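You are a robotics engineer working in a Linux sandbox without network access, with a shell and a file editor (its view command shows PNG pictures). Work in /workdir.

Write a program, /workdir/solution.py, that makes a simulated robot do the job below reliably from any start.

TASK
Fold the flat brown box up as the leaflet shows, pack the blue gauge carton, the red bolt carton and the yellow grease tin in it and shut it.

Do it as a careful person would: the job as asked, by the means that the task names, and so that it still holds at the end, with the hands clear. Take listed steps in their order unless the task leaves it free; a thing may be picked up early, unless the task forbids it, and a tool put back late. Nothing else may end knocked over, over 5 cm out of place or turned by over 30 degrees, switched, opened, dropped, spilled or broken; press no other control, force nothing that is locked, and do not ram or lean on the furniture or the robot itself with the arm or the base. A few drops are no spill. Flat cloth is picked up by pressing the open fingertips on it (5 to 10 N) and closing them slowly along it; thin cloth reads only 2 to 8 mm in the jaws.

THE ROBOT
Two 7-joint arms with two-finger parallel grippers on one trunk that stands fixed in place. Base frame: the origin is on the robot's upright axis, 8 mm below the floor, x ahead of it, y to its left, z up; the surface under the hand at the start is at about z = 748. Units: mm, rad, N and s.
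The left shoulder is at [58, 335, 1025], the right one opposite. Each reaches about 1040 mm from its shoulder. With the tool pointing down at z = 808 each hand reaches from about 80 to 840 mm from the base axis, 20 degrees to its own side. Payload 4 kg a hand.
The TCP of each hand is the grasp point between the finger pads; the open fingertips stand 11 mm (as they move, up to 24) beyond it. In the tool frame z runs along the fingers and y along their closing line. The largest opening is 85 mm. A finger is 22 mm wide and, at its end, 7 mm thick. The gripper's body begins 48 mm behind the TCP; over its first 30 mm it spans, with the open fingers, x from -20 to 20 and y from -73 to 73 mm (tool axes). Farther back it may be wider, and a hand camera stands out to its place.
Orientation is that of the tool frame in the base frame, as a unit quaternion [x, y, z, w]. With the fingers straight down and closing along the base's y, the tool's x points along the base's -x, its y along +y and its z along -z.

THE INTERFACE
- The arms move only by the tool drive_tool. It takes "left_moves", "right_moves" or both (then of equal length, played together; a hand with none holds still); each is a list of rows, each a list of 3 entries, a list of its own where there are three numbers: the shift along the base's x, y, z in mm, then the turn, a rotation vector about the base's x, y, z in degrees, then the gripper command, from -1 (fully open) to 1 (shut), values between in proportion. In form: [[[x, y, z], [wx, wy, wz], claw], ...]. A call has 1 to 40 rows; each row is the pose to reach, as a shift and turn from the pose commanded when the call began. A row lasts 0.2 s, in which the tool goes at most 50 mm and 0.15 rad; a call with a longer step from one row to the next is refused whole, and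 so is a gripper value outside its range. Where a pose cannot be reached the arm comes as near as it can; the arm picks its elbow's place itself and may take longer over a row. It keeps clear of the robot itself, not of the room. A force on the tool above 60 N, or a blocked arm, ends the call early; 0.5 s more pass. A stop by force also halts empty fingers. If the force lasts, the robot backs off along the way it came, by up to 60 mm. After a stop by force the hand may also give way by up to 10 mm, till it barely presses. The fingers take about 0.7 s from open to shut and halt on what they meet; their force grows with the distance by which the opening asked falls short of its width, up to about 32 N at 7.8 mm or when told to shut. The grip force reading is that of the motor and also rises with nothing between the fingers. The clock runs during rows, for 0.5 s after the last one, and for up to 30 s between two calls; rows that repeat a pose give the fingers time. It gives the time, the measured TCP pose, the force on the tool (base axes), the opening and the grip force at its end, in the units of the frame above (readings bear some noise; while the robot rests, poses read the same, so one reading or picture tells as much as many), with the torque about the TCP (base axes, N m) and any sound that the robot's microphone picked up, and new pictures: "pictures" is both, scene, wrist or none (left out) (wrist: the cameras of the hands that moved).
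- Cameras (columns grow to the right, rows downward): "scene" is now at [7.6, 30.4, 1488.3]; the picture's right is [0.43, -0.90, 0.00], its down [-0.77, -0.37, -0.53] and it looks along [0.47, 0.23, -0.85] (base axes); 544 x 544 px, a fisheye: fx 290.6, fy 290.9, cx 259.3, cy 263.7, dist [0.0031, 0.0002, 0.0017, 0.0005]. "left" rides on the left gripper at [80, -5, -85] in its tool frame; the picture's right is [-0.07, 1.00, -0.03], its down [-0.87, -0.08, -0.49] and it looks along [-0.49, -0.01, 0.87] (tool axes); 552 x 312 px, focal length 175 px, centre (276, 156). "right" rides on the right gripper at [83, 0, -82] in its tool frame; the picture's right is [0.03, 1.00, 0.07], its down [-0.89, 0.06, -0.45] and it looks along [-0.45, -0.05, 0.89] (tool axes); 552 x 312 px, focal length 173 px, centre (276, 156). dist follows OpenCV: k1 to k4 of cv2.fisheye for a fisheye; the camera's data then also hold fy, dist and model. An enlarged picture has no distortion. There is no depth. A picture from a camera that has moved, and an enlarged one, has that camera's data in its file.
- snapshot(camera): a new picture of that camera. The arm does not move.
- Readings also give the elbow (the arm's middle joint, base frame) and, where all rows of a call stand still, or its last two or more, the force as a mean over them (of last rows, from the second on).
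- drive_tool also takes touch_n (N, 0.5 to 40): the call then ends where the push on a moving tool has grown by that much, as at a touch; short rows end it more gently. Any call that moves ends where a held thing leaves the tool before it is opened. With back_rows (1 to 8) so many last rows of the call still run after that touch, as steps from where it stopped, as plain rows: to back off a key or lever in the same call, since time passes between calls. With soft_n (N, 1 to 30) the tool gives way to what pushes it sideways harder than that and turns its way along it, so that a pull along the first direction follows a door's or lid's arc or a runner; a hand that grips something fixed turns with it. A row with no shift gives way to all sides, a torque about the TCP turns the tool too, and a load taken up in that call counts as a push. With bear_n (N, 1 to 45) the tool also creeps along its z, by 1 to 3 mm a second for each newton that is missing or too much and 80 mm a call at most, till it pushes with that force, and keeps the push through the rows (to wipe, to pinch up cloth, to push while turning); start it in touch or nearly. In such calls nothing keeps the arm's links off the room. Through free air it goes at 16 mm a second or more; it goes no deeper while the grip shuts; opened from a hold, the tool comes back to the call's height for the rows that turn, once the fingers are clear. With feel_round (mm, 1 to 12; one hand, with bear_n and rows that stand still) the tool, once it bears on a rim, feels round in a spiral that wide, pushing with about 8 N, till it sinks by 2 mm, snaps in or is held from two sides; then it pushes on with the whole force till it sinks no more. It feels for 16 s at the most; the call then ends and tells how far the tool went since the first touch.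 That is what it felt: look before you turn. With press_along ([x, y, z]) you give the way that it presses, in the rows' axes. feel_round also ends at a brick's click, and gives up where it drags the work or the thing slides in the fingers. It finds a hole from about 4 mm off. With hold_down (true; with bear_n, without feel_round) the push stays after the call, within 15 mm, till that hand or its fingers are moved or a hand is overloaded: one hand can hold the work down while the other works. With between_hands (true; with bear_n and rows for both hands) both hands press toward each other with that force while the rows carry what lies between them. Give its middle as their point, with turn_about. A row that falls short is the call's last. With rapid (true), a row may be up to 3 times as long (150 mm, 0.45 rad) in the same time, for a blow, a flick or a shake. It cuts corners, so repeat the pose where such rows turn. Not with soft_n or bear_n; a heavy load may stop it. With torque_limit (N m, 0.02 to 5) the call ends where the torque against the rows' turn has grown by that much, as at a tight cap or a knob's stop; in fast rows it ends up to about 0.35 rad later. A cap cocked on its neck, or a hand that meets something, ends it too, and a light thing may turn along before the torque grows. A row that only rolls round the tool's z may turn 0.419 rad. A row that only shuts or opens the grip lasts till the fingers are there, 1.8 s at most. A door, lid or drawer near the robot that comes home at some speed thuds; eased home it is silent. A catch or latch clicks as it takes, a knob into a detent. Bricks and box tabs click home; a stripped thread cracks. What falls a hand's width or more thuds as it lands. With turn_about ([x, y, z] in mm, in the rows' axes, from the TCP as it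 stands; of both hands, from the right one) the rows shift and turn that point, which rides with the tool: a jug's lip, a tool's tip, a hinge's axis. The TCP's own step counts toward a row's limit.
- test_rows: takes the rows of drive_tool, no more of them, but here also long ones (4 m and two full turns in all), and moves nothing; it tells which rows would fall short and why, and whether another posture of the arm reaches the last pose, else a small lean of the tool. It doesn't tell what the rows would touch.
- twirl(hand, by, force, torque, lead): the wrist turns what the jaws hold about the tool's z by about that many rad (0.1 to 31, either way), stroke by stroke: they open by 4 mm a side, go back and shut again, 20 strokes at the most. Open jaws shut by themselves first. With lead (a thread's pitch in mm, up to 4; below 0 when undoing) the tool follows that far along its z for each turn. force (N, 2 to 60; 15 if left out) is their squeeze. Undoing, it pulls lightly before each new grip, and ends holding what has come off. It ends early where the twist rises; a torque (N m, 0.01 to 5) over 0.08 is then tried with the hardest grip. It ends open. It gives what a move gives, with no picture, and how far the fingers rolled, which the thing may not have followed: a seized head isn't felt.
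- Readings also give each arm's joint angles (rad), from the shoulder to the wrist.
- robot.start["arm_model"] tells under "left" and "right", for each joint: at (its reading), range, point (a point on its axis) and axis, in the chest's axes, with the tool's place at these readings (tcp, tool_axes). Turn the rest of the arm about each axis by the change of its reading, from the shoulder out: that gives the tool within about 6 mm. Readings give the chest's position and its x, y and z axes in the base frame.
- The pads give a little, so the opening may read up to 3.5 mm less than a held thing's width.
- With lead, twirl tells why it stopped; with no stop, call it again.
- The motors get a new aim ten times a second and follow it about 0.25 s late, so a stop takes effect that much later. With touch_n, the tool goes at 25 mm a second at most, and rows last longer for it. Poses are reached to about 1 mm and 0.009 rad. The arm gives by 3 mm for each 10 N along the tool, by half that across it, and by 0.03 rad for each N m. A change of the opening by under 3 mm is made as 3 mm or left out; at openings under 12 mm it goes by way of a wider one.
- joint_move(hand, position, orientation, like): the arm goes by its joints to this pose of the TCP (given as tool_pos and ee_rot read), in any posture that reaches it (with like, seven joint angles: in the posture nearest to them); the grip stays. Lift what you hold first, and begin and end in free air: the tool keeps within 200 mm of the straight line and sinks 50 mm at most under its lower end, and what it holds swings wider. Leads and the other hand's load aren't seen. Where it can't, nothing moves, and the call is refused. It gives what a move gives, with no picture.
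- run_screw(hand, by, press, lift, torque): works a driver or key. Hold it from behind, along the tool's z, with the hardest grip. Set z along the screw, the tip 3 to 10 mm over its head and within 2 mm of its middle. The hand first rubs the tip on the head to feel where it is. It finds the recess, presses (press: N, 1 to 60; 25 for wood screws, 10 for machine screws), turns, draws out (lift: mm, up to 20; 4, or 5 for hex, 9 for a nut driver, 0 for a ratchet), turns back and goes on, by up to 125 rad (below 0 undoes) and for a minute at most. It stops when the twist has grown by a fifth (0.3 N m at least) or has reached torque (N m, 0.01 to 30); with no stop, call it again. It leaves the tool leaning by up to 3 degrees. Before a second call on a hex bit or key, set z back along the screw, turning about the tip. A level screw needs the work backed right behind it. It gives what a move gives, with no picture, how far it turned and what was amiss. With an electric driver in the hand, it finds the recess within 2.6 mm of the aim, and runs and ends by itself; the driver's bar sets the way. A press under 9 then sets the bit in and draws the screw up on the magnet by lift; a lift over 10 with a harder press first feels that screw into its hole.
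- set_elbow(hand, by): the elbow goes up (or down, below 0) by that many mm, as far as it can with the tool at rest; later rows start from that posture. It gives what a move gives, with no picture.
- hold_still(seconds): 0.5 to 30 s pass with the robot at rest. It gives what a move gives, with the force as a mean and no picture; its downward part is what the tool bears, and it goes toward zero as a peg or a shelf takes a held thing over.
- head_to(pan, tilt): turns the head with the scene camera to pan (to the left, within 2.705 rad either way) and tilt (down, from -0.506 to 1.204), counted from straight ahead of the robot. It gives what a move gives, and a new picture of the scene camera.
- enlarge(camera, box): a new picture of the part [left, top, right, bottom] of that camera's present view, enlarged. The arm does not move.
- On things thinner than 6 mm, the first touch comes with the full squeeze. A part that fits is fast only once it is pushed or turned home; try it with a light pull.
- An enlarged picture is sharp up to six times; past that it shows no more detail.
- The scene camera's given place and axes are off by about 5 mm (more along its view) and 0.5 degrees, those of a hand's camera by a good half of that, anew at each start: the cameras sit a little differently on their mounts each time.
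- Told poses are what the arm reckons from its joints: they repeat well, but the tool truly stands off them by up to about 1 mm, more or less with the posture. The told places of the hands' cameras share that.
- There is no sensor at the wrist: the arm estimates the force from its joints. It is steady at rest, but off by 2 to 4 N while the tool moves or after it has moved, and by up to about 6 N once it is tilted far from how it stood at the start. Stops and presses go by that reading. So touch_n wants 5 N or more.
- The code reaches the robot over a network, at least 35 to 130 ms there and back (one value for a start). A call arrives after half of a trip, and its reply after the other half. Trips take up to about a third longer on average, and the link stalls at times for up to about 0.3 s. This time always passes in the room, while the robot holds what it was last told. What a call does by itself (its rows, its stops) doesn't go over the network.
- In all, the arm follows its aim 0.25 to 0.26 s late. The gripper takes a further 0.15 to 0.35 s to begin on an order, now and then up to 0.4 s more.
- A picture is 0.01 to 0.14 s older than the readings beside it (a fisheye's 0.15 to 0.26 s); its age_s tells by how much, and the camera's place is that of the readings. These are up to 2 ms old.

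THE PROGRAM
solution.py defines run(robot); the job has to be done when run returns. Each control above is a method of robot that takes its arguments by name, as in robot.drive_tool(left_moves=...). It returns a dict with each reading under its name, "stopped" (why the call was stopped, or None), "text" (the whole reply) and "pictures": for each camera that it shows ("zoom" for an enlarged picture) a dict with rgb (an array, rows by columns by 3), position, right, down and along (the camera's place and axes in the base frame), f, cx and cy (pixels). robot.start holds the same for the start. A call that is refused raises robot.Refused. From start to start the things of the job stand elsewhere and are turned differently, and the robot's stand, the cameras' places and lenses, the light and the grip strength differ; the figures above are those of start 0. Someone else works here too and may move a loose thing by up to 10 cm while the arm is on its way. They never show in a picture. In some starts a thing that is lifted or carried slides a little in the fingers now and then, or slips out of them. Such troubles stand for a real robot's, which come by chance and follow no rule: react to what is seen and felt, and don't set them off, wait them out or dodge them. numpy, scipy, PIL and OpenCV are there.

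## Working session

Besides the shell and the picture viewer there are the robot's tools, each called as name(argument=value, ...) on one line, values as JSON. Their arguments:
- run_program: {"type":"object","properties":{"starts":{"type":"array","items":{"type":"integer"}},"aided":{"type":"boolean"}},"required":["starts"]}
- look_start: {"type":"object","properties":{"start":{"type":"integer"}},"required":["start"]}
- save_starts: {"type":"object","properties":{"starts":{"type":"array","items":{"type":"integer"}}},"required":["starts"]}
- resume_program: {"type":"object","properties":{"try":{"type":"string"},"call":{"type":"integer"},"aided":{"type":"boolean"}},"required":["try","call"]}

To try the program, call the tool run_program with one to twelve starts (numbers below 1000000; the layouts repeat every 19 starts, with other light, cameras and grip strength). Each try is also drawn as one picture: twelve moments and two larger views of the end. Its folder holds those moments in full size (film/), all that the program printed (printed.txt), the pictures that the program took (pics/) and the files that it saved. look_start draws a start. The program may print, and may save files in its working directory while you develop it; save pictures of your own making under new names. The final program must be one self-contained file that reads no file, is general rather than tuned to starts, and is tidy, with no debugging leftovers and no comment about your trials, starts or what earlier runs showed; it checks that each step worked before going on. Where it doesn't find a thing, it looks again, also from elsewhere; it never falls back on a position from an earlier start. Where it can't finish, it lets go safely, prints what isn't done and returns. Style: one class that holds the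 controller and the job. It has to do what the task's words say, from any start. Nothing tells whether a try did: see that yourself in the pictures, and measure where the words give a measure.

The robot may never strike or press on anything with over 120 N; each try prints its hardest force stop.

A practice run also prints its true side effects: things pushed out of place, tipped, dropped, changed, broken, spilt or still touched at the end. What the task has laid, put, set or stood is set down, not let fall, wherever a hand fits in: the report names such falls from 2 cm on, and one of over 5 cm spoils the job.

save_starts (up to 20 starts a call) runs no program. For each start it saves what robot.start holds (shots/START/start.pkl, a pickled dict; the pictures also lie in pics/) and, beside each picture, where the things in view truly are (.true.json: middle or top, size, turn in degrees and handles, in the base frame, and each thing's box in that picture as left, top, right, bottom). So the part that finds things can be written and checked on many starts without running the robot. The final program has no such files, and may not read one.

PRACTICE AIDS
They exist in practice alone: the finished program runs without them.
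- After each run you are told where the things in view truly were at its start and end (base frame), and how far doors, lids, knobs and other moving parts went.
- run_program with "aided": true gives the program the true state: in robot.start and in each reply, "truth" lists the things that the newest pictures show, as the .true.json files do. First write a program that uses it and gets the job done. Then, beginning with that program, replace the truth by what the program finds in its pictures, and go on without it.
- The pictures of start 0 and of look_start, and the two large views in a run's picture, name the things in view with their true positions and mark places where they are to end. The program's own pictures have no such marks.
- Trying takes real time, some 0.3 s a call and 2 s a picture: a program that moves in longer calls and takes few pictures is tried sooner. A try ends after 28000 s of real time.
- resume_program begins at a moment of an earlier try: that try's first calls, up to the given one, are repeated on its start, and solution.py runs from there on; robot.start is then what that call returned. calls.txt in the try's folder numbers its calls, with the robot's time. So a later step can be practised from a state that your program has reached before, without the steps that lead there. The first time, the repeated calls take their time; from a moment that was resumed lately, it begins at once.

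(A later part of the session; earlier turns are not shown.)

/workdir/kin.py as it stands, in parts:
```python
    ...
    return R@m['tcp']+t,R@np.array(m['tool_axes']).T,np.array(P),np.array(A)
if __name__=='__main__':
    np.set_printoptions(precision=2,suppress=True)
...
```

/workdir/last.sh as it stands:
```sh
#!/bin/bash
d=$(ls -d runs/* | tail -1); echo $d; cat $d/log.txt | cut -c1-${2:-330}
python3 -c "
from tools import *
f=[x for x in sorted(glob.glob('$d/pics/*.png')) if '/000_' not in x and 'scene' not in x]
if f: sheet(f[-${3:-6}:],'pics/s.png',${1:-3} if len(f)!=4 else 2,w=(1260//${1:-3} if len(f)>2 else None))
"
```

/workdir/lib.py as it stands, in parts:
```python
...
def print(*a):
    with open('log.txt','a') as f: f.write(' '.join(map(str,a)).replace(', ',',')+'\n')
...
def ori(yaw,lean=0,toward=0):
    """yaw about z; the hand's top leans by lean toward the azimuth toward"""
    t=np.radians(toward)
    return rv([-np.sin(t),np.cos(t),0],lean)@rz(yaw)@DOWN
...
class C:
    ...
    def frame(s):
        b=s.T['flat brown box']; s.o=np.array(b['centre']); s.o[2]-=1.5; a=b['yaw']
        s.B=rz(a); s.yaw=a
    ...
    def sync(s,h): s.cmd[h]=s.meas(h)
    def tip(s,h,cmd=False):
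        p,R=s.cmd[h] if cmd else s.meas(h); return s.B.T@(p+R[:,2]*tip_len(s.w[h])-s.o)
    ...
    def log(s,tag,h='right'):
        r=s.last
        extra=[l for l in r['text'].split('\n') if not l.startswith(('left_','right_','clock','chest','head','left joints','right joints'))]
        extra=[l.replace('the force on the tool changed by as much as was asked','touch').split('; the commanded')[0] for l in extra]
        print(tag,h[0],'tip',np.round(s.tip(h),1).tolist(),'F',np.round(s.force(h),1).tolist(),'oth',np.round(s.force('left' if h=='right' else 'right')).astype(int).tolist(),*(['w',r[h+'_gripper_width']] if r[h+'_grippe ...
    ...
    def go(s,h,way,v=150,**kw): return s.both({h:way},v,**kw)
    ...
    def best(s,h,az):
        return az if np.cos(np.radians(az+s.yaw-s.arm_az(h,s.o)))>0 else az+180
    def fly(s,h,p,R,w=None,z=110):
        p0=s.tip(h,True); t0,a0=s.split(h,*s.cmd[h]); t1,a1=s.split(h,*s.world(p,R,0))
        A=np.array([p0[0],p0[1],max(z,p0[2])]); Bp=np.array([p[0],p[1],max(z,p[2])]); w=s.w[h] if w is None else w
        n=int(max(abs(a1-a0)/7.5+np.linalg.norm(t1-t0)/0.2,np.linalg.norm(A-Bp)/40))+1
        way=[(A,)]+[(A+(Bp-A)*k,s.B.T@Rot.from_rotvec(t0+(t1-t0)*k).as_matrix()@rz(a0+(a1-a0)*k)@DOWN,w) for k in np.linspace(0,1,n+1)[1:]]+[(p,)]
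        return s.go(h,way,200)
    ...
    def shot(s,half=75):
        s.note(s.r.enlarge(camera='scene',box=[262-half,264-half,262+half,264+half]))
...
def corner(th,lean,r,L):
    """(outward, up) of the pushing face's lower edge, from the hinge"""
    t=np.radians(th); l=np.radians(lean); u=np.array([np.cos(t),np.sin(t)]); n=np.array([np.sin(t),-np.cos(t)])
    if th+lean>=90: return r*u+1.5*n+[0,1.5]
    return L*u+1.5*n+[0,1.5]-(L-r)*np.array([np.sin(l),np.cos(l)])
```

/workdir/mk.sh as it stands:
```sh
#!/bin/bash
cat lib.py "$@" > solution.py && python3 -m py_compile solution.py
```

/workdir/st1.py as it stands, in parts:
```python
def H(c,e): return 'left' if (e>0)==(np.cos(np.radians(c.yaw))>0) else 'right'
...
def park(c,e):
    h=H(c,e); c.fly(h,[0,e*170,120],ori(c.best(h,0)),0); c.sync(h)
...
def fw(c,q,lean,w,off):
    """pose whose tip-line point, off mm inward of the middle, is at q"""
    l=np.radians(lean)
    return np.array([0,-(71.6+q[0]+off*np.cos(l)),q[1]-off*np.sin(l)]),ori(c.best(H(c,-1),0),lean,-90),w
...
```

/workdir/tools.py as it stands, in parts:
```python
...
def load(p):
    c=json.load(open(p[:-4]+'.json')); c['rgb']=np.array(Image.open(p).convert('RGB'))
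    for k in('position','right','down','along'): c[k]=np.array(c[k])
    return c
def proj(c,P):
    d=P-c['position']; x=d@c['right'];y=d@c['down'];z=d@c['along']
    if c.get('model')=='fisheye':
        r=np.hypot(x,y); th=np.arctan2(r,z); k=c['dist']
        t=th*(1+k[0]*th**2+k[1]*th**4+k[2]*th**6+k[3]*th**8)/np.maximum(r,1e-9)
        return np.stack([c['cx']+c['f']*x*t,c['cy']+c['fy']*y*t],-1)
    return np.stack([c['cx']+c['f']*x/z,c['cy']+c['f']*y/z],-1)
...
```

View /workdir/pics/s.png

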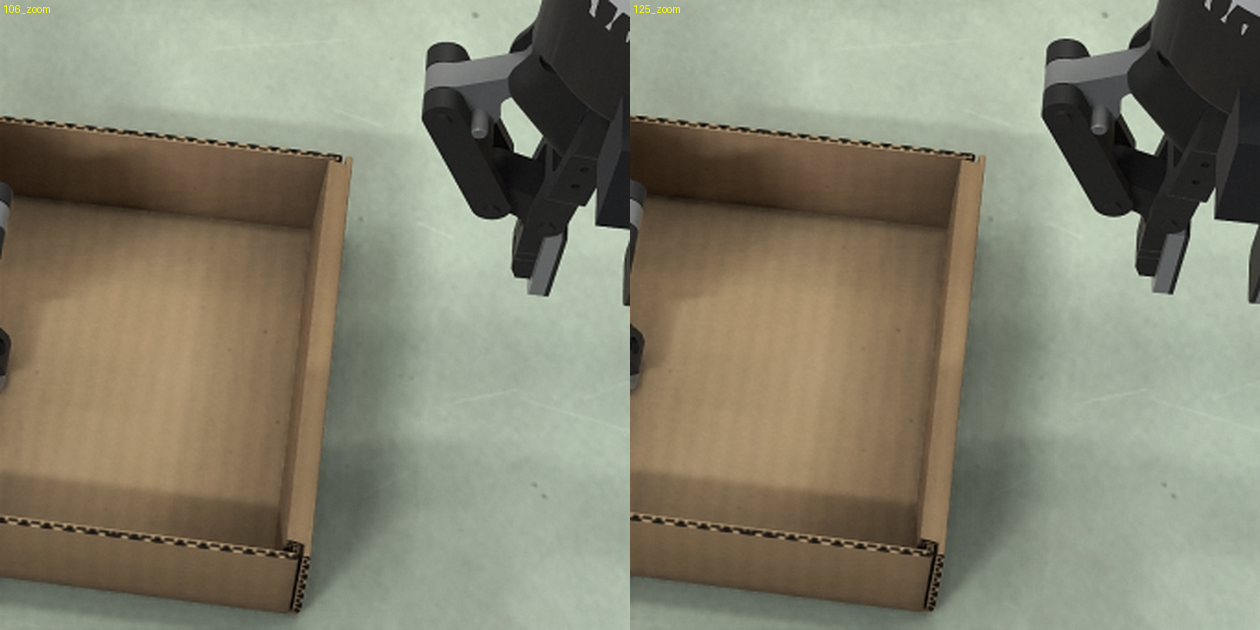

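View /workdir/pics/leaf.png

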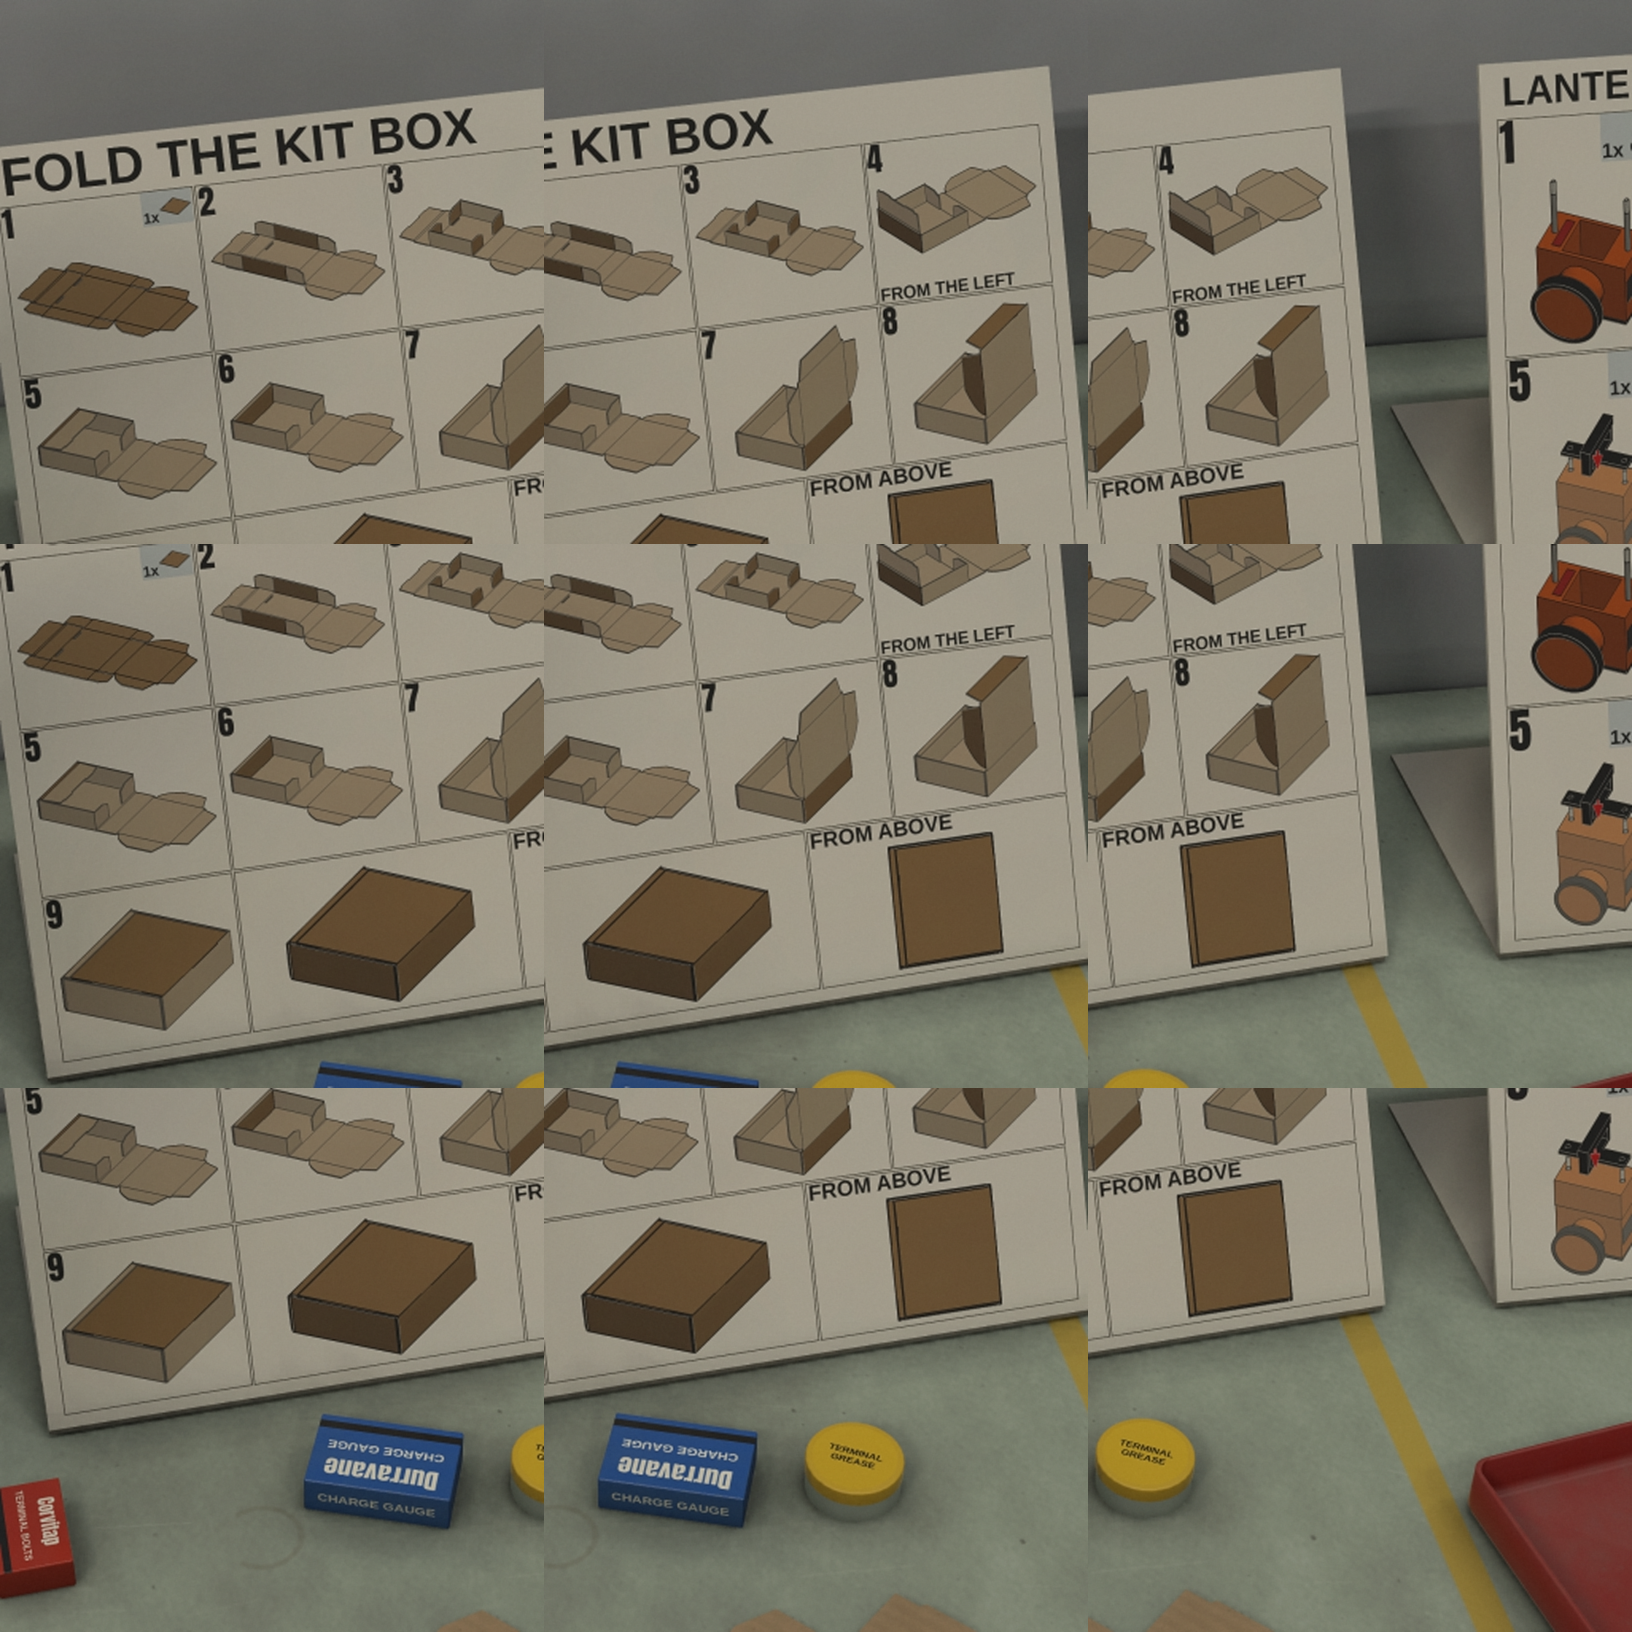

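```bash
cd /workdir
cat shots/5/pics/000_scene.true.json | head -c 1500
```

```text
{"time_s": 0.0, "things": [{"name": "flat brown box", "centre": [443.0, 21.0, 737.0], "size": [163.0, 143.0, 3.0], "yaw": -5.0, "tilt": 0, "foot_top_z": [735.0, 738.0], "box": [338, 316, 407, 387]}, {"name": "blue gauge carton", "centre": [602.0, 150.0, 745.0], "size": [66.0, 42.0, 19.0], "yaw": 166.0, "tilt": 0, "foot_top_z": [735.0, 754.0], "box": [347, 280, 370, 303]}, {"name": "flat brown box inside", "top": [443.0, 22.0, 738.0], "size": [136.0, 106.0], "yaw": -5.0}, {"name": "red bolt carton", "centre": [627.0, 244.0, 746.0], "size": [55.0, 36.0, 20.0], "yaw": -40.0, "tilt": 0, "foot_top_z": [735.0, 756.0], "box": [327, 266, 346, 280]}, {"name": "yellow grease tin", "centre": [667.0, -22.0, 746.0], "size": [47.0, 47.0, 22.0], "yaw": 161.0, "tilt": 0, "foot_top_z": [735.0, 757.0], "box": [404, 292, 420, 308]}, {"name": "flat brown box lid flap", "centre": [466.0, 290.0, 737.0], "handles": [[467.0, 302.0, 737.0]], "moves": "turns", "axis": [1.0, -0.08, 0.0], "pivot": [464.0, 271.0, 737.0], "now": 0.0, "shut_open": [90.0, 0.0], "box": [281, 288, 317, 322]}, {"name": "flat brown box right lid wing", "centre": [553.0, 200.0, 737.0], "handles": [[567.0, 210.0, 737.0]], "moves": "turns", "axis": [-0.08, -1.0, 0.0], "pivot": [535.0, 199.0, 737.0], "now": 0.0, "shut_open": [90.0, 0.0], "box": [320, 286, 353, 310]}, {"name": "flat brown box lid", "centre": [459.0, 205.0, 737.0], "moves": "turns", "axis": [1.0, -0.08, 0.0], "pivot": [453.0, 139.0, 737.0], "now": -0.0, "shut_open": 
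```

```bash
cd /workdir && sed -i "s/        if x: print('TXT'.*/        x=[l for l in x if 'times; it' not in l]\n        if x: print('TXT',x[0][:200])/" lib.py && cat > st2.py <<'E'
def crease(c,h,P,az,cam,L,wait=50,top=142):
    u=np.array([np.cos(np.radians(az)),np.sin(np.radians(az)),0]); P=np.array([*P,0.])
    def wp(q,lean,w=85):
        l=np.radians(lean); return P+u*(q[0]-w/2*np.cos(l))+[0,0,q[1]+w/2*np.sin(l)],ori(cam,lean,az),w
    c.fly(h,*wp([L+6,6],3.5))
    c.go(h,[wp([L+6,-5],3.5)],v=8,touch_n=5); z=c.tip(h)[2]-wp([0,0],3.5)[0][2]; c.log('touch',h)
    c.go(h,[wp([L+3,z-1],3.5),wp([L-7,z-1],3.5)],v=25); c.log('push',h)
    arc=lambda a,r: wp([r*np.cos(np.radians(a)),z+r*np.sin(np.radians(a))],3.5)
    c.go(h,[arc(a,L-7) for a in range(5,61,5)]+[(None,)]*5,v=25); c.log('lift',h)
    c.go(h,[arc(50,L-4),arc(40,L),arc(28,L+5),arc(22,L+10)],v=50); c.log('rel',h)
    c.go(h,[wp([L+10,4],15,40),(None,),(None,),wp([L-2,4],15,40)],v=50)
    c.go(h,[wp(corner(a,15,L-10,L),15,40) for a in list(range(30,top,8))+[top]]+[(None,)]*wait,v=40); c.log('over',h)
    c.go(h,[wp(corner(a,15,L-9,L),15,40) for a in (125,110,95,80,65)]+[wp([25,80],5,40)],v=100); c.log('rel',h); c.frame()
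def bw(c,q,lean,w,off):
    l=np.radians(lean)
    return np.array([0,(71.6+q[0]+off*np.cos(l)),q[1]-off*np.sin(l)]),ori(c.best(H(c,1),0),lean,90),w
def hold2(c,h,y,lean,toward,f=35):
    R=ori(c.best(h,0),lean,toward); z=3+7*np.sin(np.radians(lean))
    c.fly(h,[0,y,z+5],R,0)
    c.go(h,[(None,)]*8,bear_n=f,hold_down=True,press_along=[0,0,-1]); c.log('hold',h); c.frame()
E
cat > e8.py <<'E'
def run(robot):
    c=C(robot); c.shot(); c.frame(); h='right'
    c.fly(h,*fw(c,[-4,14],0,25,0),z=70)
    c.go(h,[(None,None,0)]); c.go(h,[(None,)]*3); c.log('pinch',h)
    c.go(h,[(None,None,25)]); c.go(h,[([0,-67,62],),(None,None,0)]); c.go(h,[(None,)]*3)
    c.go(h,[([0,-67,42],)],v=10,touch_n=20); c.log('press',h); c.go(h,[(c.tip(h)-[0,0,6],)]+[(None,)]*15,v=10); c.log('press',h)
    park(c,-1); c.log('rel',h)
    c.fly('left',[0,300,120],ori(90)); c.sync('left')
    hold2(c,'right',150,35,-90); c.shot(100)
    crease(c,'left',(77.2,205),0,90,38,100); crease(c,'left',(-77.2,205),180,90,38,100,152); crease(c,'left',(0,251.5),90,0,37.5)
    c.shot(100)
    park(c,-1)
    c.fly('left',[0,300,120],ori(0)); c.shot(100)
E
./mk.sh st1.py st2.py e8.py
```

```text
(no output)
```

resume_program(try="017_start5", call=79, aided=true)

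```text
start 5: the program ran to its end; ended at 342 s after 47 calls; force stops 0; side effects: none; picture: runs/019_start5/film.png
truly, at the start (base frame, mm): flat brown box middle [443.0, 21.0, 737.0], turned -5.0 degrees; blue gauge carton middle [602.0, 150.0, 745.0], turned 166.0 degrees; flat brown box inside top [443.0, 22.0, 738.0], turned -5.0 degrees; red bolt carton middle [627.0, 244.0, 746.0], turned -40.0 degrees; yellow grease tin middle [667.0, -22.0, 746.0], turned 161.0 degrees; flat brown box lid flap middle [466.0, 290.0, 737.0], turned to 0.0 degrees (shut 90.0, open 0.0); flat brown box right lid wing middle [553.0, 200.0, 737.0], turned to 0.0 degrees (shut 90.0, open 0.0); flat brown box lid middle [459.0, 205.0, 737.0], turned to -0.0 degrees (shut 90.0, open 0.0); flat brown box wall top middle [433.0, -101.0, 737.0], turned to -0.0 degrees (shut 90.0, open 0.0); flat brown box front wall middle [435.0, -74.0, 737.0], turned to -0.0 degrees (shut 90.0, open 0.0); flat brown box inner wall middle [431.0, -128.0, 737.0], turned to 0.0 degrees (shut 90.0, open 0.0); flat brown box right front ear middle [540.0, -85.0, 737.0], turned to -0.0 degrees (shut 90.0, open 0.0); flat brown box right back ear middle [556.0, 106.0, 737.0], turned to 0.0 degrees (shut 90.0, open 0.0); flat brown box left lid wing middle [364.0, 216.0, 737.0], turned to 0.0 degrees (shut 90.0, open 0.0); flat brown box back wall middle [451.0, 116.0, 737.0], turned to -0.0 degrees (shut 90.0, open 0.0); flat brown box left front ear middle [330.0, -68.0, 737.0], turned to -0.0 degrees (shut 90.0, open 0.0)
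truly, at the end (base frame, mm): flat brown box middle [447.0, 22.0, 737.0], turned -5.0 degrees; blue gauge carton middle [604.0, 149.0, 745.0], turned 165.0 degrees; flat brown box inside top [447.0, 23.0, 738.0], turned -5.0 degrees; red bolt carton middle [627.0, 244.0, 746.0], turned -40.0 degrees; yellow grease tin middle [667.0, -22.0, 746.0], turned 161.0 degrees; flat brown box wall top middle [441.0, -47.0, 785.0], turned to 80.6 degrees (shut 90.0, open 0.0); flat brown box lid flap middle [469.0, 275.0, 756.0], turned to 81.9 degrees (shut 90.0, open 0.0); flat brown box front wall middle [441.0, -50.0, 761.0], turned to 89.5 degrees (shut 90.0, open 0.0); flat brown box inner wall middle [442.0, -43.0, 762.0], turned to 98.4 degrees (shut 90.0, open 0.0); flat brown box right front ear middle [494.0, -51.0, 761.0], turned to 89.6 degrees (shut 90.0, open 0.0); flat brown box lid middle [463.0, 206.0, 737.0], turned to 0.0 degrees (shut 90.0, open 0.0); flat brown box right lid wing middle [543.0, 202.0, 754.0], turned to 81.0 degrees (shut 90.0, open 0.0); flat brown box left lid wing middle [385.0, 216.0, 755.0], turned to 85.3 degrees (shut 90.0, open 0.0); flat brown box right side middle [529.0, 15.0, 761.0], turned to 88.7 degrees (shut 90.0, open 0.0); flat brown box left side middle [366.0, 29.0, 761.0], turned to 88.7 degrees (shut 90.0, open 0.0); flat brown box back wall middle [455.0, 116.0, 737.0], turned to -0.0 degrees (shut 90.0, open 0.0)
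truly, parts that move: flat brown box lid flap turns from 90 (shut) to 0 (open) degrees: 0 at the start, 0 to 138.1 on the way, 81.9 at the end; flat brown box right lid wing turns from 90 (shut) to 0 (open) degrees: 0 at the start, 0 to 136.1 on the way, 81 at the end; flat brown box lid turns from 90 (shut) to 0 (open) degrees: -0 at the start, -0 to 0.1 on the way, 0 at the end; flat brown box wall top turns from 90 (shut) to 0 (open) degrees: -0 at the start, -0 to 80.6 on the way, 80.6 at the end; flat brown box front wall turns from 90 (shut) to 0 (open) degrees: -0 at the start, -0 to 90.6 on the way, 89.5 at the end; flat brown box inner wall turns from 90 (shut) to 0 (open) degrees: 0 at the start, 0 to 109.6 on the way, 98.4 at the end; flat brown box right front ear turns from 90 (shut) to 0 (open) degrees: -0 at the start, -0 to 90.8 on the way, 89.6 at the end; flat brown box right back ear turns from 90 (shut) to 0 (open) degrees: 0 at the start, 0 to 80.8 on the way, 80.8 at the end
```

```bash
cd /workdir && ./last.sh 2 170 2
```

```text
runs/019_start5
pinch r tip [0.4,-68.6,13.4] F [-3.1,-3.1,0.1] oth [-1,1,34] w 9.3 Ls=88 Rs=88 LFe=90 RFe=90 LBe=81 RBe=81 F=90 T=71 I=110 box=[446,20,737],-5,0 
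TXT heard: click,click
press r tip [-0.2,-65.5,49.7] F [-5.3,-1.2,16.4] oth [0,1,34] Ls=89 Rs=89 T=81 I=98 box=[447,20,737],-5,0 heard: click,click
press r tip [0.1,-64.9,49.7] F [-2.6,-2.3,12.9] oth [-1,1,34] LFe=91 RFe=91 F=91 
rel r tip [-0.0,-169.5,120.1] F [0.3,2.0,0.2] oth [-1,1,34] LFe=90 RFe=90 F=90 
hold r tip [1.6,152.0,3.7] F [-6.1,-10.0,35.1] oth [0,0,1] box=[447,23,737],-5,0 
touch l tip [79.3,204.6,1.9] F [0.5,-1.5,0.8] oth [-6,-10,35] w 85.3  stopped in row 7 (left hand): touch
push l tip [72.5,206.5,2.3] F [12.7,-0.5,0.7] oth [-6,-9,35] w 85.5 Rw=1 box=[447,24,737],-5,0 
lift l tip [56.0,207.0,33.0] F [9.2,1.2,6.4] oth [-5,-9,35] w 85.5 Rw=54 box=[448,24,737],-5,0 
rel l tip [78.3,205.9,18.5] F [-1.5,-1.6,1.9] oth [-5,-9,35] w 85.3 Rw=26 
over l tip [37.1,205.7,25.5] F [2.0,-1.3,2.3] oth [-5,-8,34] w 40.0 Rw=136 
rel l tip [80.6,205.6,80.1] F [-0.2,-0.4,-0.2] oth [-5,-8,35] w 40.0 Rw=81 
touch l tip [-80.1,205.6,1.9] F [-1.7,-0.7,1.7] oth [-5,-8,35] w 85.3  stopped in row 5 (left hand): touch
push l tip [-72.6,206.0,1.4] F [-11.5,1.1,6.8] oth [-3,-7,34] w 85.5 box=[449,25,737],-5,0 
lift l tip [-58.3,206.9,28.9] F [-12.6,1.9,7.6] oth [-2,-6,34] w 85.5 Lw=45 box=[450,25,737],-5,0 
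rel l tip [-78.8,205.2,20.2] F [-0.6,-0.8,1.5] oth [-2,-6,34] w 85.3 Lw=20 
over l tip [-33.5,204.9,23.5] F [-1.2,-0.3,5.9] oth [-1,-5,34] w 40.3 Lw=143 
rel l tip [-81.8,205.0,81.6] F [0.1,-0.5,0.5] oth [-1,-4,34] w 40.3 Lw=85 
touch l tip [0.4,252.8,2.5] F [1.0,-0.4,1.5] oth [-1,-4,34] w 85.3  stopped in row 6 (left hand): touch
push l tip [0.4,247.8,1.5] F [0.0,13.3,2.5] oth [-1,-4,34] w 85.5  
lift l tip [0.4,230.3,33.2] F [-3.3,10.3,10.1] oth [-1,-4,34] w 85.5 Fl=56 
rel l tip [0.0,252.8,19.3] F [0.2,-0.5,-0.6] oth [-1,-4,34] w 85.3 Fl=27 
over l tip [0.4,211.3,25.6] F [0.3,1.6,3.7] oth [-1,-4,34] w 40.0 Fl=138 
rel l tip [-0.3,256.2,81.2] F [-0.8,-0.1,0.2] oth [-1,-4,34] w 40.0 Fl=82 
```

View /workdir/pics/s.png

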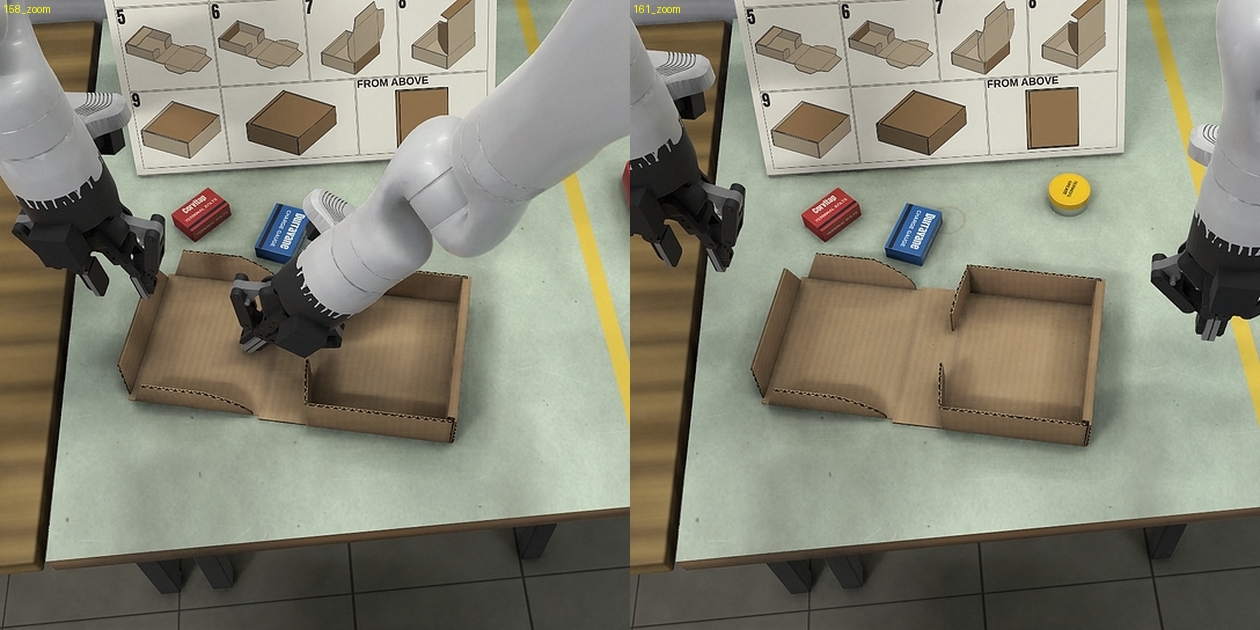

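```bash
cd /workdir && cat > e9.py <<'E'
def run(robot):
    c=C(robot); c.shot(100); c.frame(); h='left'; g='right'
    c.fly(g,*fw(c,[2,38],45,0,7))
    c.fly(h,[0,254,18],ori(0,9,90),30); c.go(h,[(None,None,0)])
    way=[]
    for t in range(5,66,5):
        B=0.6*t; u=lambda a:np.array([0,np.cos(np.radians(a)),np.sin(np.radians(a))]); f=min(81+t,125)
        way.append(([0,71.6,1.5]+47.1*u(B)+132.8*u(t)+16.7*u(f),ori(0,90-f,90)))
    c.go(h,way,v=60); c.log('up',h); c.shot(100)
    c.go(h,way[:4:-1],v=60); c.go(h,[(None,None,30)]); c.go(h,[(c.tip(h,True)+[0,-10,40],)]); c.log('rel',h)
    c.frame(); inner=lambda q,w: bw(c,q,55,w,w/2+7)
    c.fly(h,*inner([215,45],15),z=160)
    c.go(h,[inner([150,50],15),inner([110,85],50),inner([70,105],85)],v=60); c.log('a',h); c.shot(100)
    for o,z,l in((73,37,55),(25,37,55),(2,40,55),(2,40,48),(2,40,41),(2,39,34),(2,38,27)):
        c.go(h,[bw(c,[o,z],l,85,-42.5)],v=25); c.log(f'r{o},{l}',h)
        if (o,l) in((2,55),(2,41)): c.shot()
    c.go(g,[fw(c,[10,50],45,0,7),fw(c,[10,66],45,0,7),fw(c,[-15,66],45,0,7)],v=30); c.log('flap',g); c.shot()
    for o,z,l in((2,38,22),(2,37,17)):
        c.go(h,[bw(c,[o,z],l,85,-42.5)],v=25); c.log(f'r{o},{l}',h)
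    c.go(g,[fw(c,[40,80],45,0,7)])
    c.go(h,[bw(c,[2,34],10,85,-42.5)]+[(None,)]*25,v=25); c.log('home',h)
    c.go(h,[bw(c,[12,40],10,85,-42.5),bw(c,[100,130],10,85,-42.5)]); c.log('rel',h); c.shot()
E
./mk.sh st1.py st2.py e9.py
```

```text
(no output)
```

resume_program(try="019_start5", call=126, aided=true)

```text
start 5: the program ran to its end; ended at 395 s after 29 calls; force stops 2, the hardest at 72 N; side effects: none; picture: runs/020_start5/film.png
truly, at the start (base frame, mm): flat brown box middle [443.0, 21.0, 737.0], turned -5.0 degrees; blue gauge carton middle [602.0, 150.0, 745.0], turned 166.0 degrees; flat brown box inside top [443.0, 22.0, 738.0], turned -5.0 degrees; red bolt carton middle [627.0, 244.0, 746.0], turned -40.0 degrees; yellow grease tin middle [667.0, -22.0, 746.0], turned 161.0 degrees; flat brown box lid flap middle [466.0, 290.0, 737.0], turned to 0.0 degrees (shut 90.0, open 0.0); flat brown box right lid wing middle [553.0, 200.0, 737.0], turned to 0.0 degrees (shut 90.0, open 0.0); flat brown box lid middle [459.0, 205.0, 737.0], turned to -0.0 degrees (shut 90.0, open 0.0); flat brown box wall top middle [433.0, -101.0, 737.0], turned to -0.0 degrees (shut 90.0, open 0.0); flat brown box front wall middle [435.0, -74.0, 737.0], turned to -0.0 degrees (shut 90.0, open 0.0); flat brown box inner wall middle [431.0, -128.0, 737.0], turned to 0.0 degrees (shut 90.0, open 0.0); flat brown box right front ear middle [540.0, -85.0, 737.0], turned to -0.0 degrees (shut 90.0, open 0.0); flat brown box right back ear middle [556.0, 106.0, 737.0], turned to 0.0 degrees (shut 90.0, open 0.0); flat brown box left lid wing middle [364.0, 216.0, 737.0], turned to 0.0 degrees (shut 90.0, open 0.0); flat brown box back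 wall middle [451.0, 116.0, 737.0], turned to -0.0 degrees (shut 90.0, open 0.0); flat brown box left front ear middle [330.0, -68.0, 737.0], turned to -0.0 degrees (shut 90.0, open 0.0)
truly, at the end (base frame, mm): flat brown box middle [441.0, -209.0, 737.0], turned -1.0 degrees; blue gauge carton middle [604.0, 149.0, 745.0], turned 165.0 degrees; flat brown box inside top [441.0, -207.0, 738.0], turned -1.0 degrees; red bolt carton middle [627.0, 244.0, 746.0], turned -40.0 degrees; yellow grease tin middle [667.0, -22.0, 746.0], turned 161.0 degrees; flat brown box left back ear middle [387.0, -135.0, 761.0], turned to 80.8 degrees (shut 90.0, open 0.0); flat brown box right back ear middle [499.0, -138.0, 761.0], turned to 80.7 degrees (shut 90.0, open 0.0); flat brown box back wall middle [443.0, -114.0, 742.0], turned to 11.5 degrees (shut 90.0, open 0.0); flat brown box lid middle [445.0, -52.0, 800.0], turned to 42.1 degrees (shut 90.0, open 0.0); flat brown box left lid wing middle [366.0, -62.0, 813.0], turned to 83.4 degrees (shut 90.0, open 0.0); flat brown box right lid wing middle [526.0, -66.0, 813.0], turned to 77.1 degrees (shut 90.0, open 0.0); flat brown box left side middle [359.0, -207.0, 761.0], turned to 88.7 degrees (shut 90.0, open 0.0); flat brown box right side middle [523.0, -211.0, 761.0], turned to 88.7 degrees (shut 90.0, open 0.0); flat brown box lid flap middle [446.0, -26.0, 867.0], turned to 79.4 degrees (shut 90.0, open 0.0); flat brown box wall top middle [439.0, -278.0, 785.0], turned to 80.5 degrees (shut 90.0, open 0.0); flat brown box inner wall middle [440.0, -274.0, 762.0], turned to 98.5 degrees (shut 90.0, open 0.0)
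truly, parts that move: flat brown box lid flap turns from 90 (shut) to 0 (open) degrees: 0 at the start, 0 to 138.1 on the way, 79.4 at the end; flat brown box right lid wing turns from 90 (shut) to 0 (open) degrees: 0 at the start, 0 to 136.1 on the way, 77.1 at the end; flat brown box lid turns from 90 (shut) to 0 (open) degrees: -0 at the start, -0 to 84.9 on the way, 42.1 at the end; flat brown box wall top turns from 90 (shut) to 0 (open) degrees: -0 at the start, -0 to 80.6 on the way, 80.5 at the end; flat brown box front wall turns from 90 (shut) to 0 (open) degrees: -0 at the start, -0 to 90.6 on the way, 89.5 at the end; flat brown box inner wall turns from 90 (shut) to 0 (open) degrees: 0 at the start, 0 to 109.6 on the way, 98.5 at the end; flat brown box right front ear turns from 90 (shut) to 0 (open) degrees: -0 at the start, -0 to 90.9 on the way, 90.8 at the end; flat brown box right back ear turns from 90 (shut) to 0 (open) degrees: 0 at the start, 0 to 82.8 on the way, 80.7 at the end
```

```bash
cd /workdir && ./last.sh 3 190
```

```text
runs/020_start5
up l tip [0.6,154.4,164.4] F [-1.6,2.0,1.9] oth [1,-1,1] w 2.9 Ls=89 Rs=89 RFe=90 F=90 T=81 I=98 B=25 Lid=40 Lw=85 Rw=81 Fl=58 box=[448,21,740],-5,2 
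rel l tip [0.5,215.1,138.1] F [-2.3,-1.9,2.7] oth [1,0,1] w 29.9 LBe=81 Lid=15 Fl=79 box=[447,22,737],-5,0 
a l tip [0.2,169.4,64.7] F [1.9,0.6,0.3] oth [0,-2,1] w 85.3 B=18 Lid=56 box=[448,19,737],-5,0 
r73,55 l tip [0.6,120.0,71.3] F [1.4,2.2,-0.6] oth [0,-2,0] w 85.3 RBe=81 B=22 Lid=80 box=[448,21,739],-5,2 
r25,55 l tip [4.1,81.6,77.6] F [1.3,19.4,10.2] oth [0,-16,3] w 83.2 RFe=91 LBe=93 RBe=82 F=91 B=25 Lid=85 box=[450,9,738],-6,1 
r2,55 l tip [6.8,65.6,83.9] F [0.1,35.1,16.3] oth [-1,-30,7] w 82.1 LBe=94 B=27 Lid=84 Rw=80 box=[452,2,739],-6,2 
r2,48 l tip [6.7,61.7,83.7] F [0.5,38.2,22.7] oth [-1,-30,7] w 80.0 LFe=91 B=28 Lid=83 Lw=84 Rw=79 box=[451,0,737],-6,0 
r2,41 l tip [7.7,59.9,85.2] F [0.8,43.3,31.8] oth [0,-32,6] w 78.9 B=30 Lid=82 Rw=78 box=[452,-1,737],-6,0 
TXT stops so far: 1,the hardest at 70 N
r2,34 l tip [10.7,65.2,89.3] F [1.1,15.1,7.3] oth [-1,-13,3] w 84.1 LBe=92 B=31 Lid=81 box=[454,-9,740],-6,3 stops so far: 1,the hardest at 70 N stopped in row 2 (left hand): the force on th
TXT stops so far: 2,the hardest at 72 N
r2,27 l tip [13.7,56.4,92.5] F [0.8,9.4,5.9] oth [0,-10,1] w 84.1 LBe=90 RBe=83 B=32 Lid=80 Rw=77 box=[456,-22,740],-6,2 stops so far: 2,the hardest at 72 N stopped in row 8 (left hand): the
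TXT stops so far: 2,the hardest at 72 N
flap r tip [8.0,-97.5,60.4] F [-0.4,-0.7,0.3] oth [1,-2,0] LBe=81 RBe=81 F=90 T=80 B=13 Lid=44 Lw=83 box=[446,-159,737],-3,0 stops so far: 2,the hardest at 72 N
TXT stops so far: 2,the hardest at 72 N
r2,22 l tip [-1.0,31.2,49.5] F [0.5,0.7,-0.4] oth [0,-1,0] w 85.3 B=11 Lid=41 box=[443,-197,737],-1,0 stops so far: 2,the hardest at 72 N
TXT stops so far: 2,the hardest at 72 N
r2,17 l tip [-1.5,30.5,45.0] F [1.2,-0.6,1.5] oth [0,-1,0] w 85.3 box=[441,-206,737],-1,0 stops so far: 2,the hardest at 72 N
TXT stops so far: 2,the hardest at 72 N
TXT stops so far: 2,the hardest at 72 N
home l tip [-1.8,29.0,36.9] F [0.5,-0.3,0.9] oth [0,-1,1] w 85.3 B=12 Lid=42 box=[441,-209,737],-1,0 stops so far: 2,the hardest at 72 N
TXT stops so far: 2,the hardest at 72 N
rel l tip [-1.9,127.5,133.0] F [0.0,-2.3,1.8] oth [0,-1,1] w 85.3  stops so far: 2,the hardest at 72 N
```

View /workdir/pics/s.png

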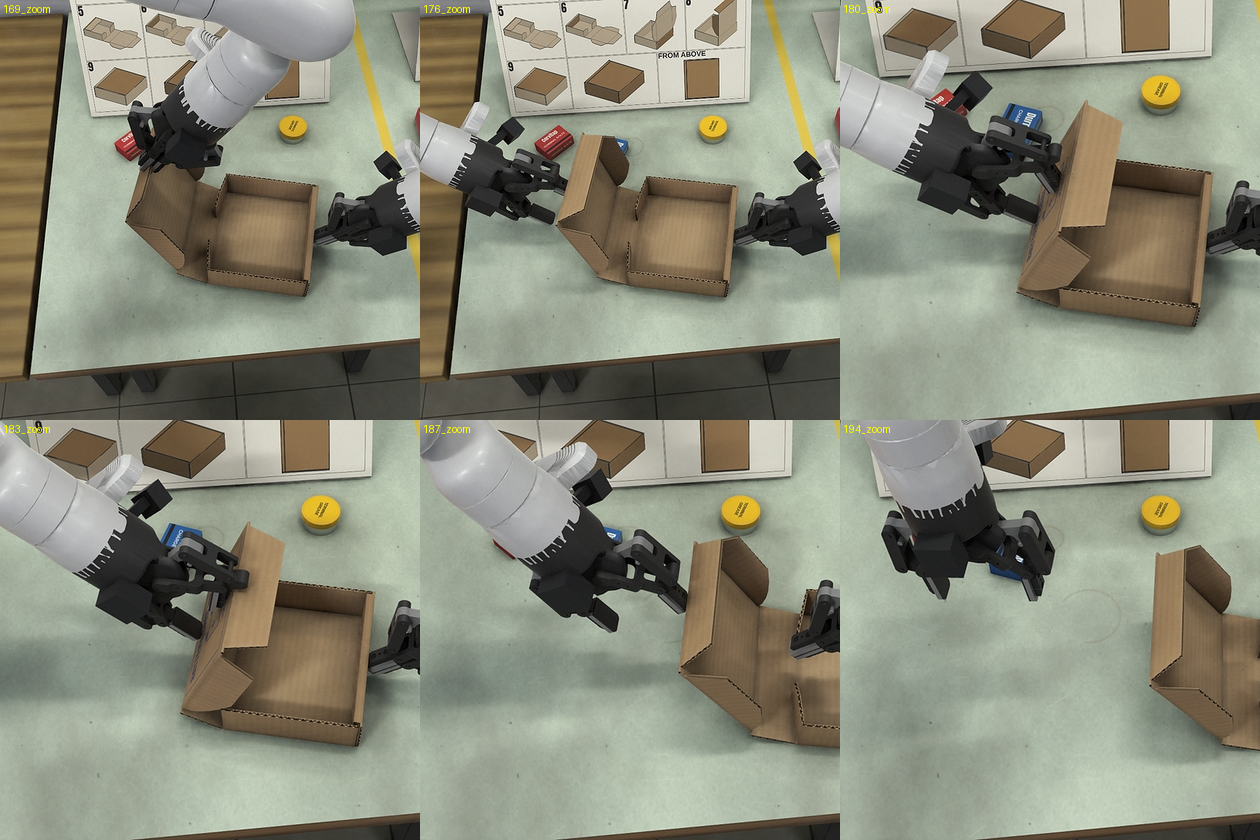

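```bash
cd /workdir; python3 -c "
from PIL import Image
print(Image.open('pics/ortho.png').size, Image.open('pics/all.png').size)"; cat survey.py | head -40
```

```text
(1500, 900) (1900, 1520)
import json,glob
from PIL import Image
ims=[]
for s in range(20):
    T={}
    for c in ('scene','left','right'):
        for t in json.load(open(f'shots/{s}/pics/000_{c}.true.json'))['things']: T[t['name']]=t
    b=T['flat brown box']
    o=lambda n:(T[n]['centre'][:2],T[n]['size'],T[n]['yaw'],T[n]['tilt']) if n in T else None
    print(s,b['centre'],b['size'],b['yaw'],'|',*[str(o(n)).replace('.0','').replace(' ','') for n in('blue gauge carton','red bolt carton','yellow grease tin')],[n for n in T if not n.startswith('flat') and n not in('blue gauge carton','red bolt carton','yellow grease tin')])
    ims.append(Image.open(f'shots/{s}/pics/000_scene.png').resize((380,380)))
W=Image.new('RGB',(1900,1520))
for i,m in enumerate(ims): W.paste(m,(i%5*380,i//5*380))
W.save('pics/all.png')
```

```bash
cd /workdir && cat > lay.py <<'E'
from tools import *
def truth(s):
    T={}
    for c in ('scene','left','right'):
        for t in json.load(open(f'shots/{s}/pics/000_{c}.true.json'))['things']: T[t['name']]=t
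    return T
half=[(0,-170),(76,-170),(82,-120),(84,-127),(116,-127),(126,-108),(128,-68),(128,68),(126,103),(116,122),(84,122),(77,125),(89,130),(99,140),(115,167),(115,229),(77,244),(72,252),(60,289),(0,289)]
OUT=np.array(half+[(-x,y) for x,y in half[::-1]],float)
if __name__=='__main__':
  W=Image.new('RGB',(1750,1040))
  for s in range(19):
    T=truth(s); b=T['flat brown box']; c=load(f'shots/{s}/pics/000_scene.png'); k=3.2
    v,u=np.mgrid[0:260,0:350]; P=np.stack([1000-v*k,620-u*k,np.full(u.shape,b['centre'][2])],-1)
    m=proj(c,P).astype(np.float32); im=cv2.remap(c['rgb'],m[...,0],m[...,1],cv2.INTER_LINEAR)
    a=np.radians(b['yaw']); Q=OUT@np.array([[np.cos(a),np.sin(a)],[-np.sin(a),np.cos(a)]])+b['centre'][:2]
    cv2.polylines(im,[np.int32(np.stack([(620-Q[:,1])/k,(1000-Q[:,0])/k],-1))],True,(0,255,255),1)
    for n,col in(('blue gauge carton',(0,0,255)),('red bolt carton',(255,0,0)),('yellow grease tin',(255,255,0))):
        if n in T: p=T[n]['centre']; cv2.circle(im,(int((620-p[1])/k),int((1000-p[0])/k)),9,col,1)
    cv2.putText(im,str(s),(3,15),0,.5,(255,255,0),1); W.paste(Image.fromarray(im),(s%5*350,s//5*260))
  W.save('pics/all.png')
E
python3 lay.py
```

```text
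(no output)
```

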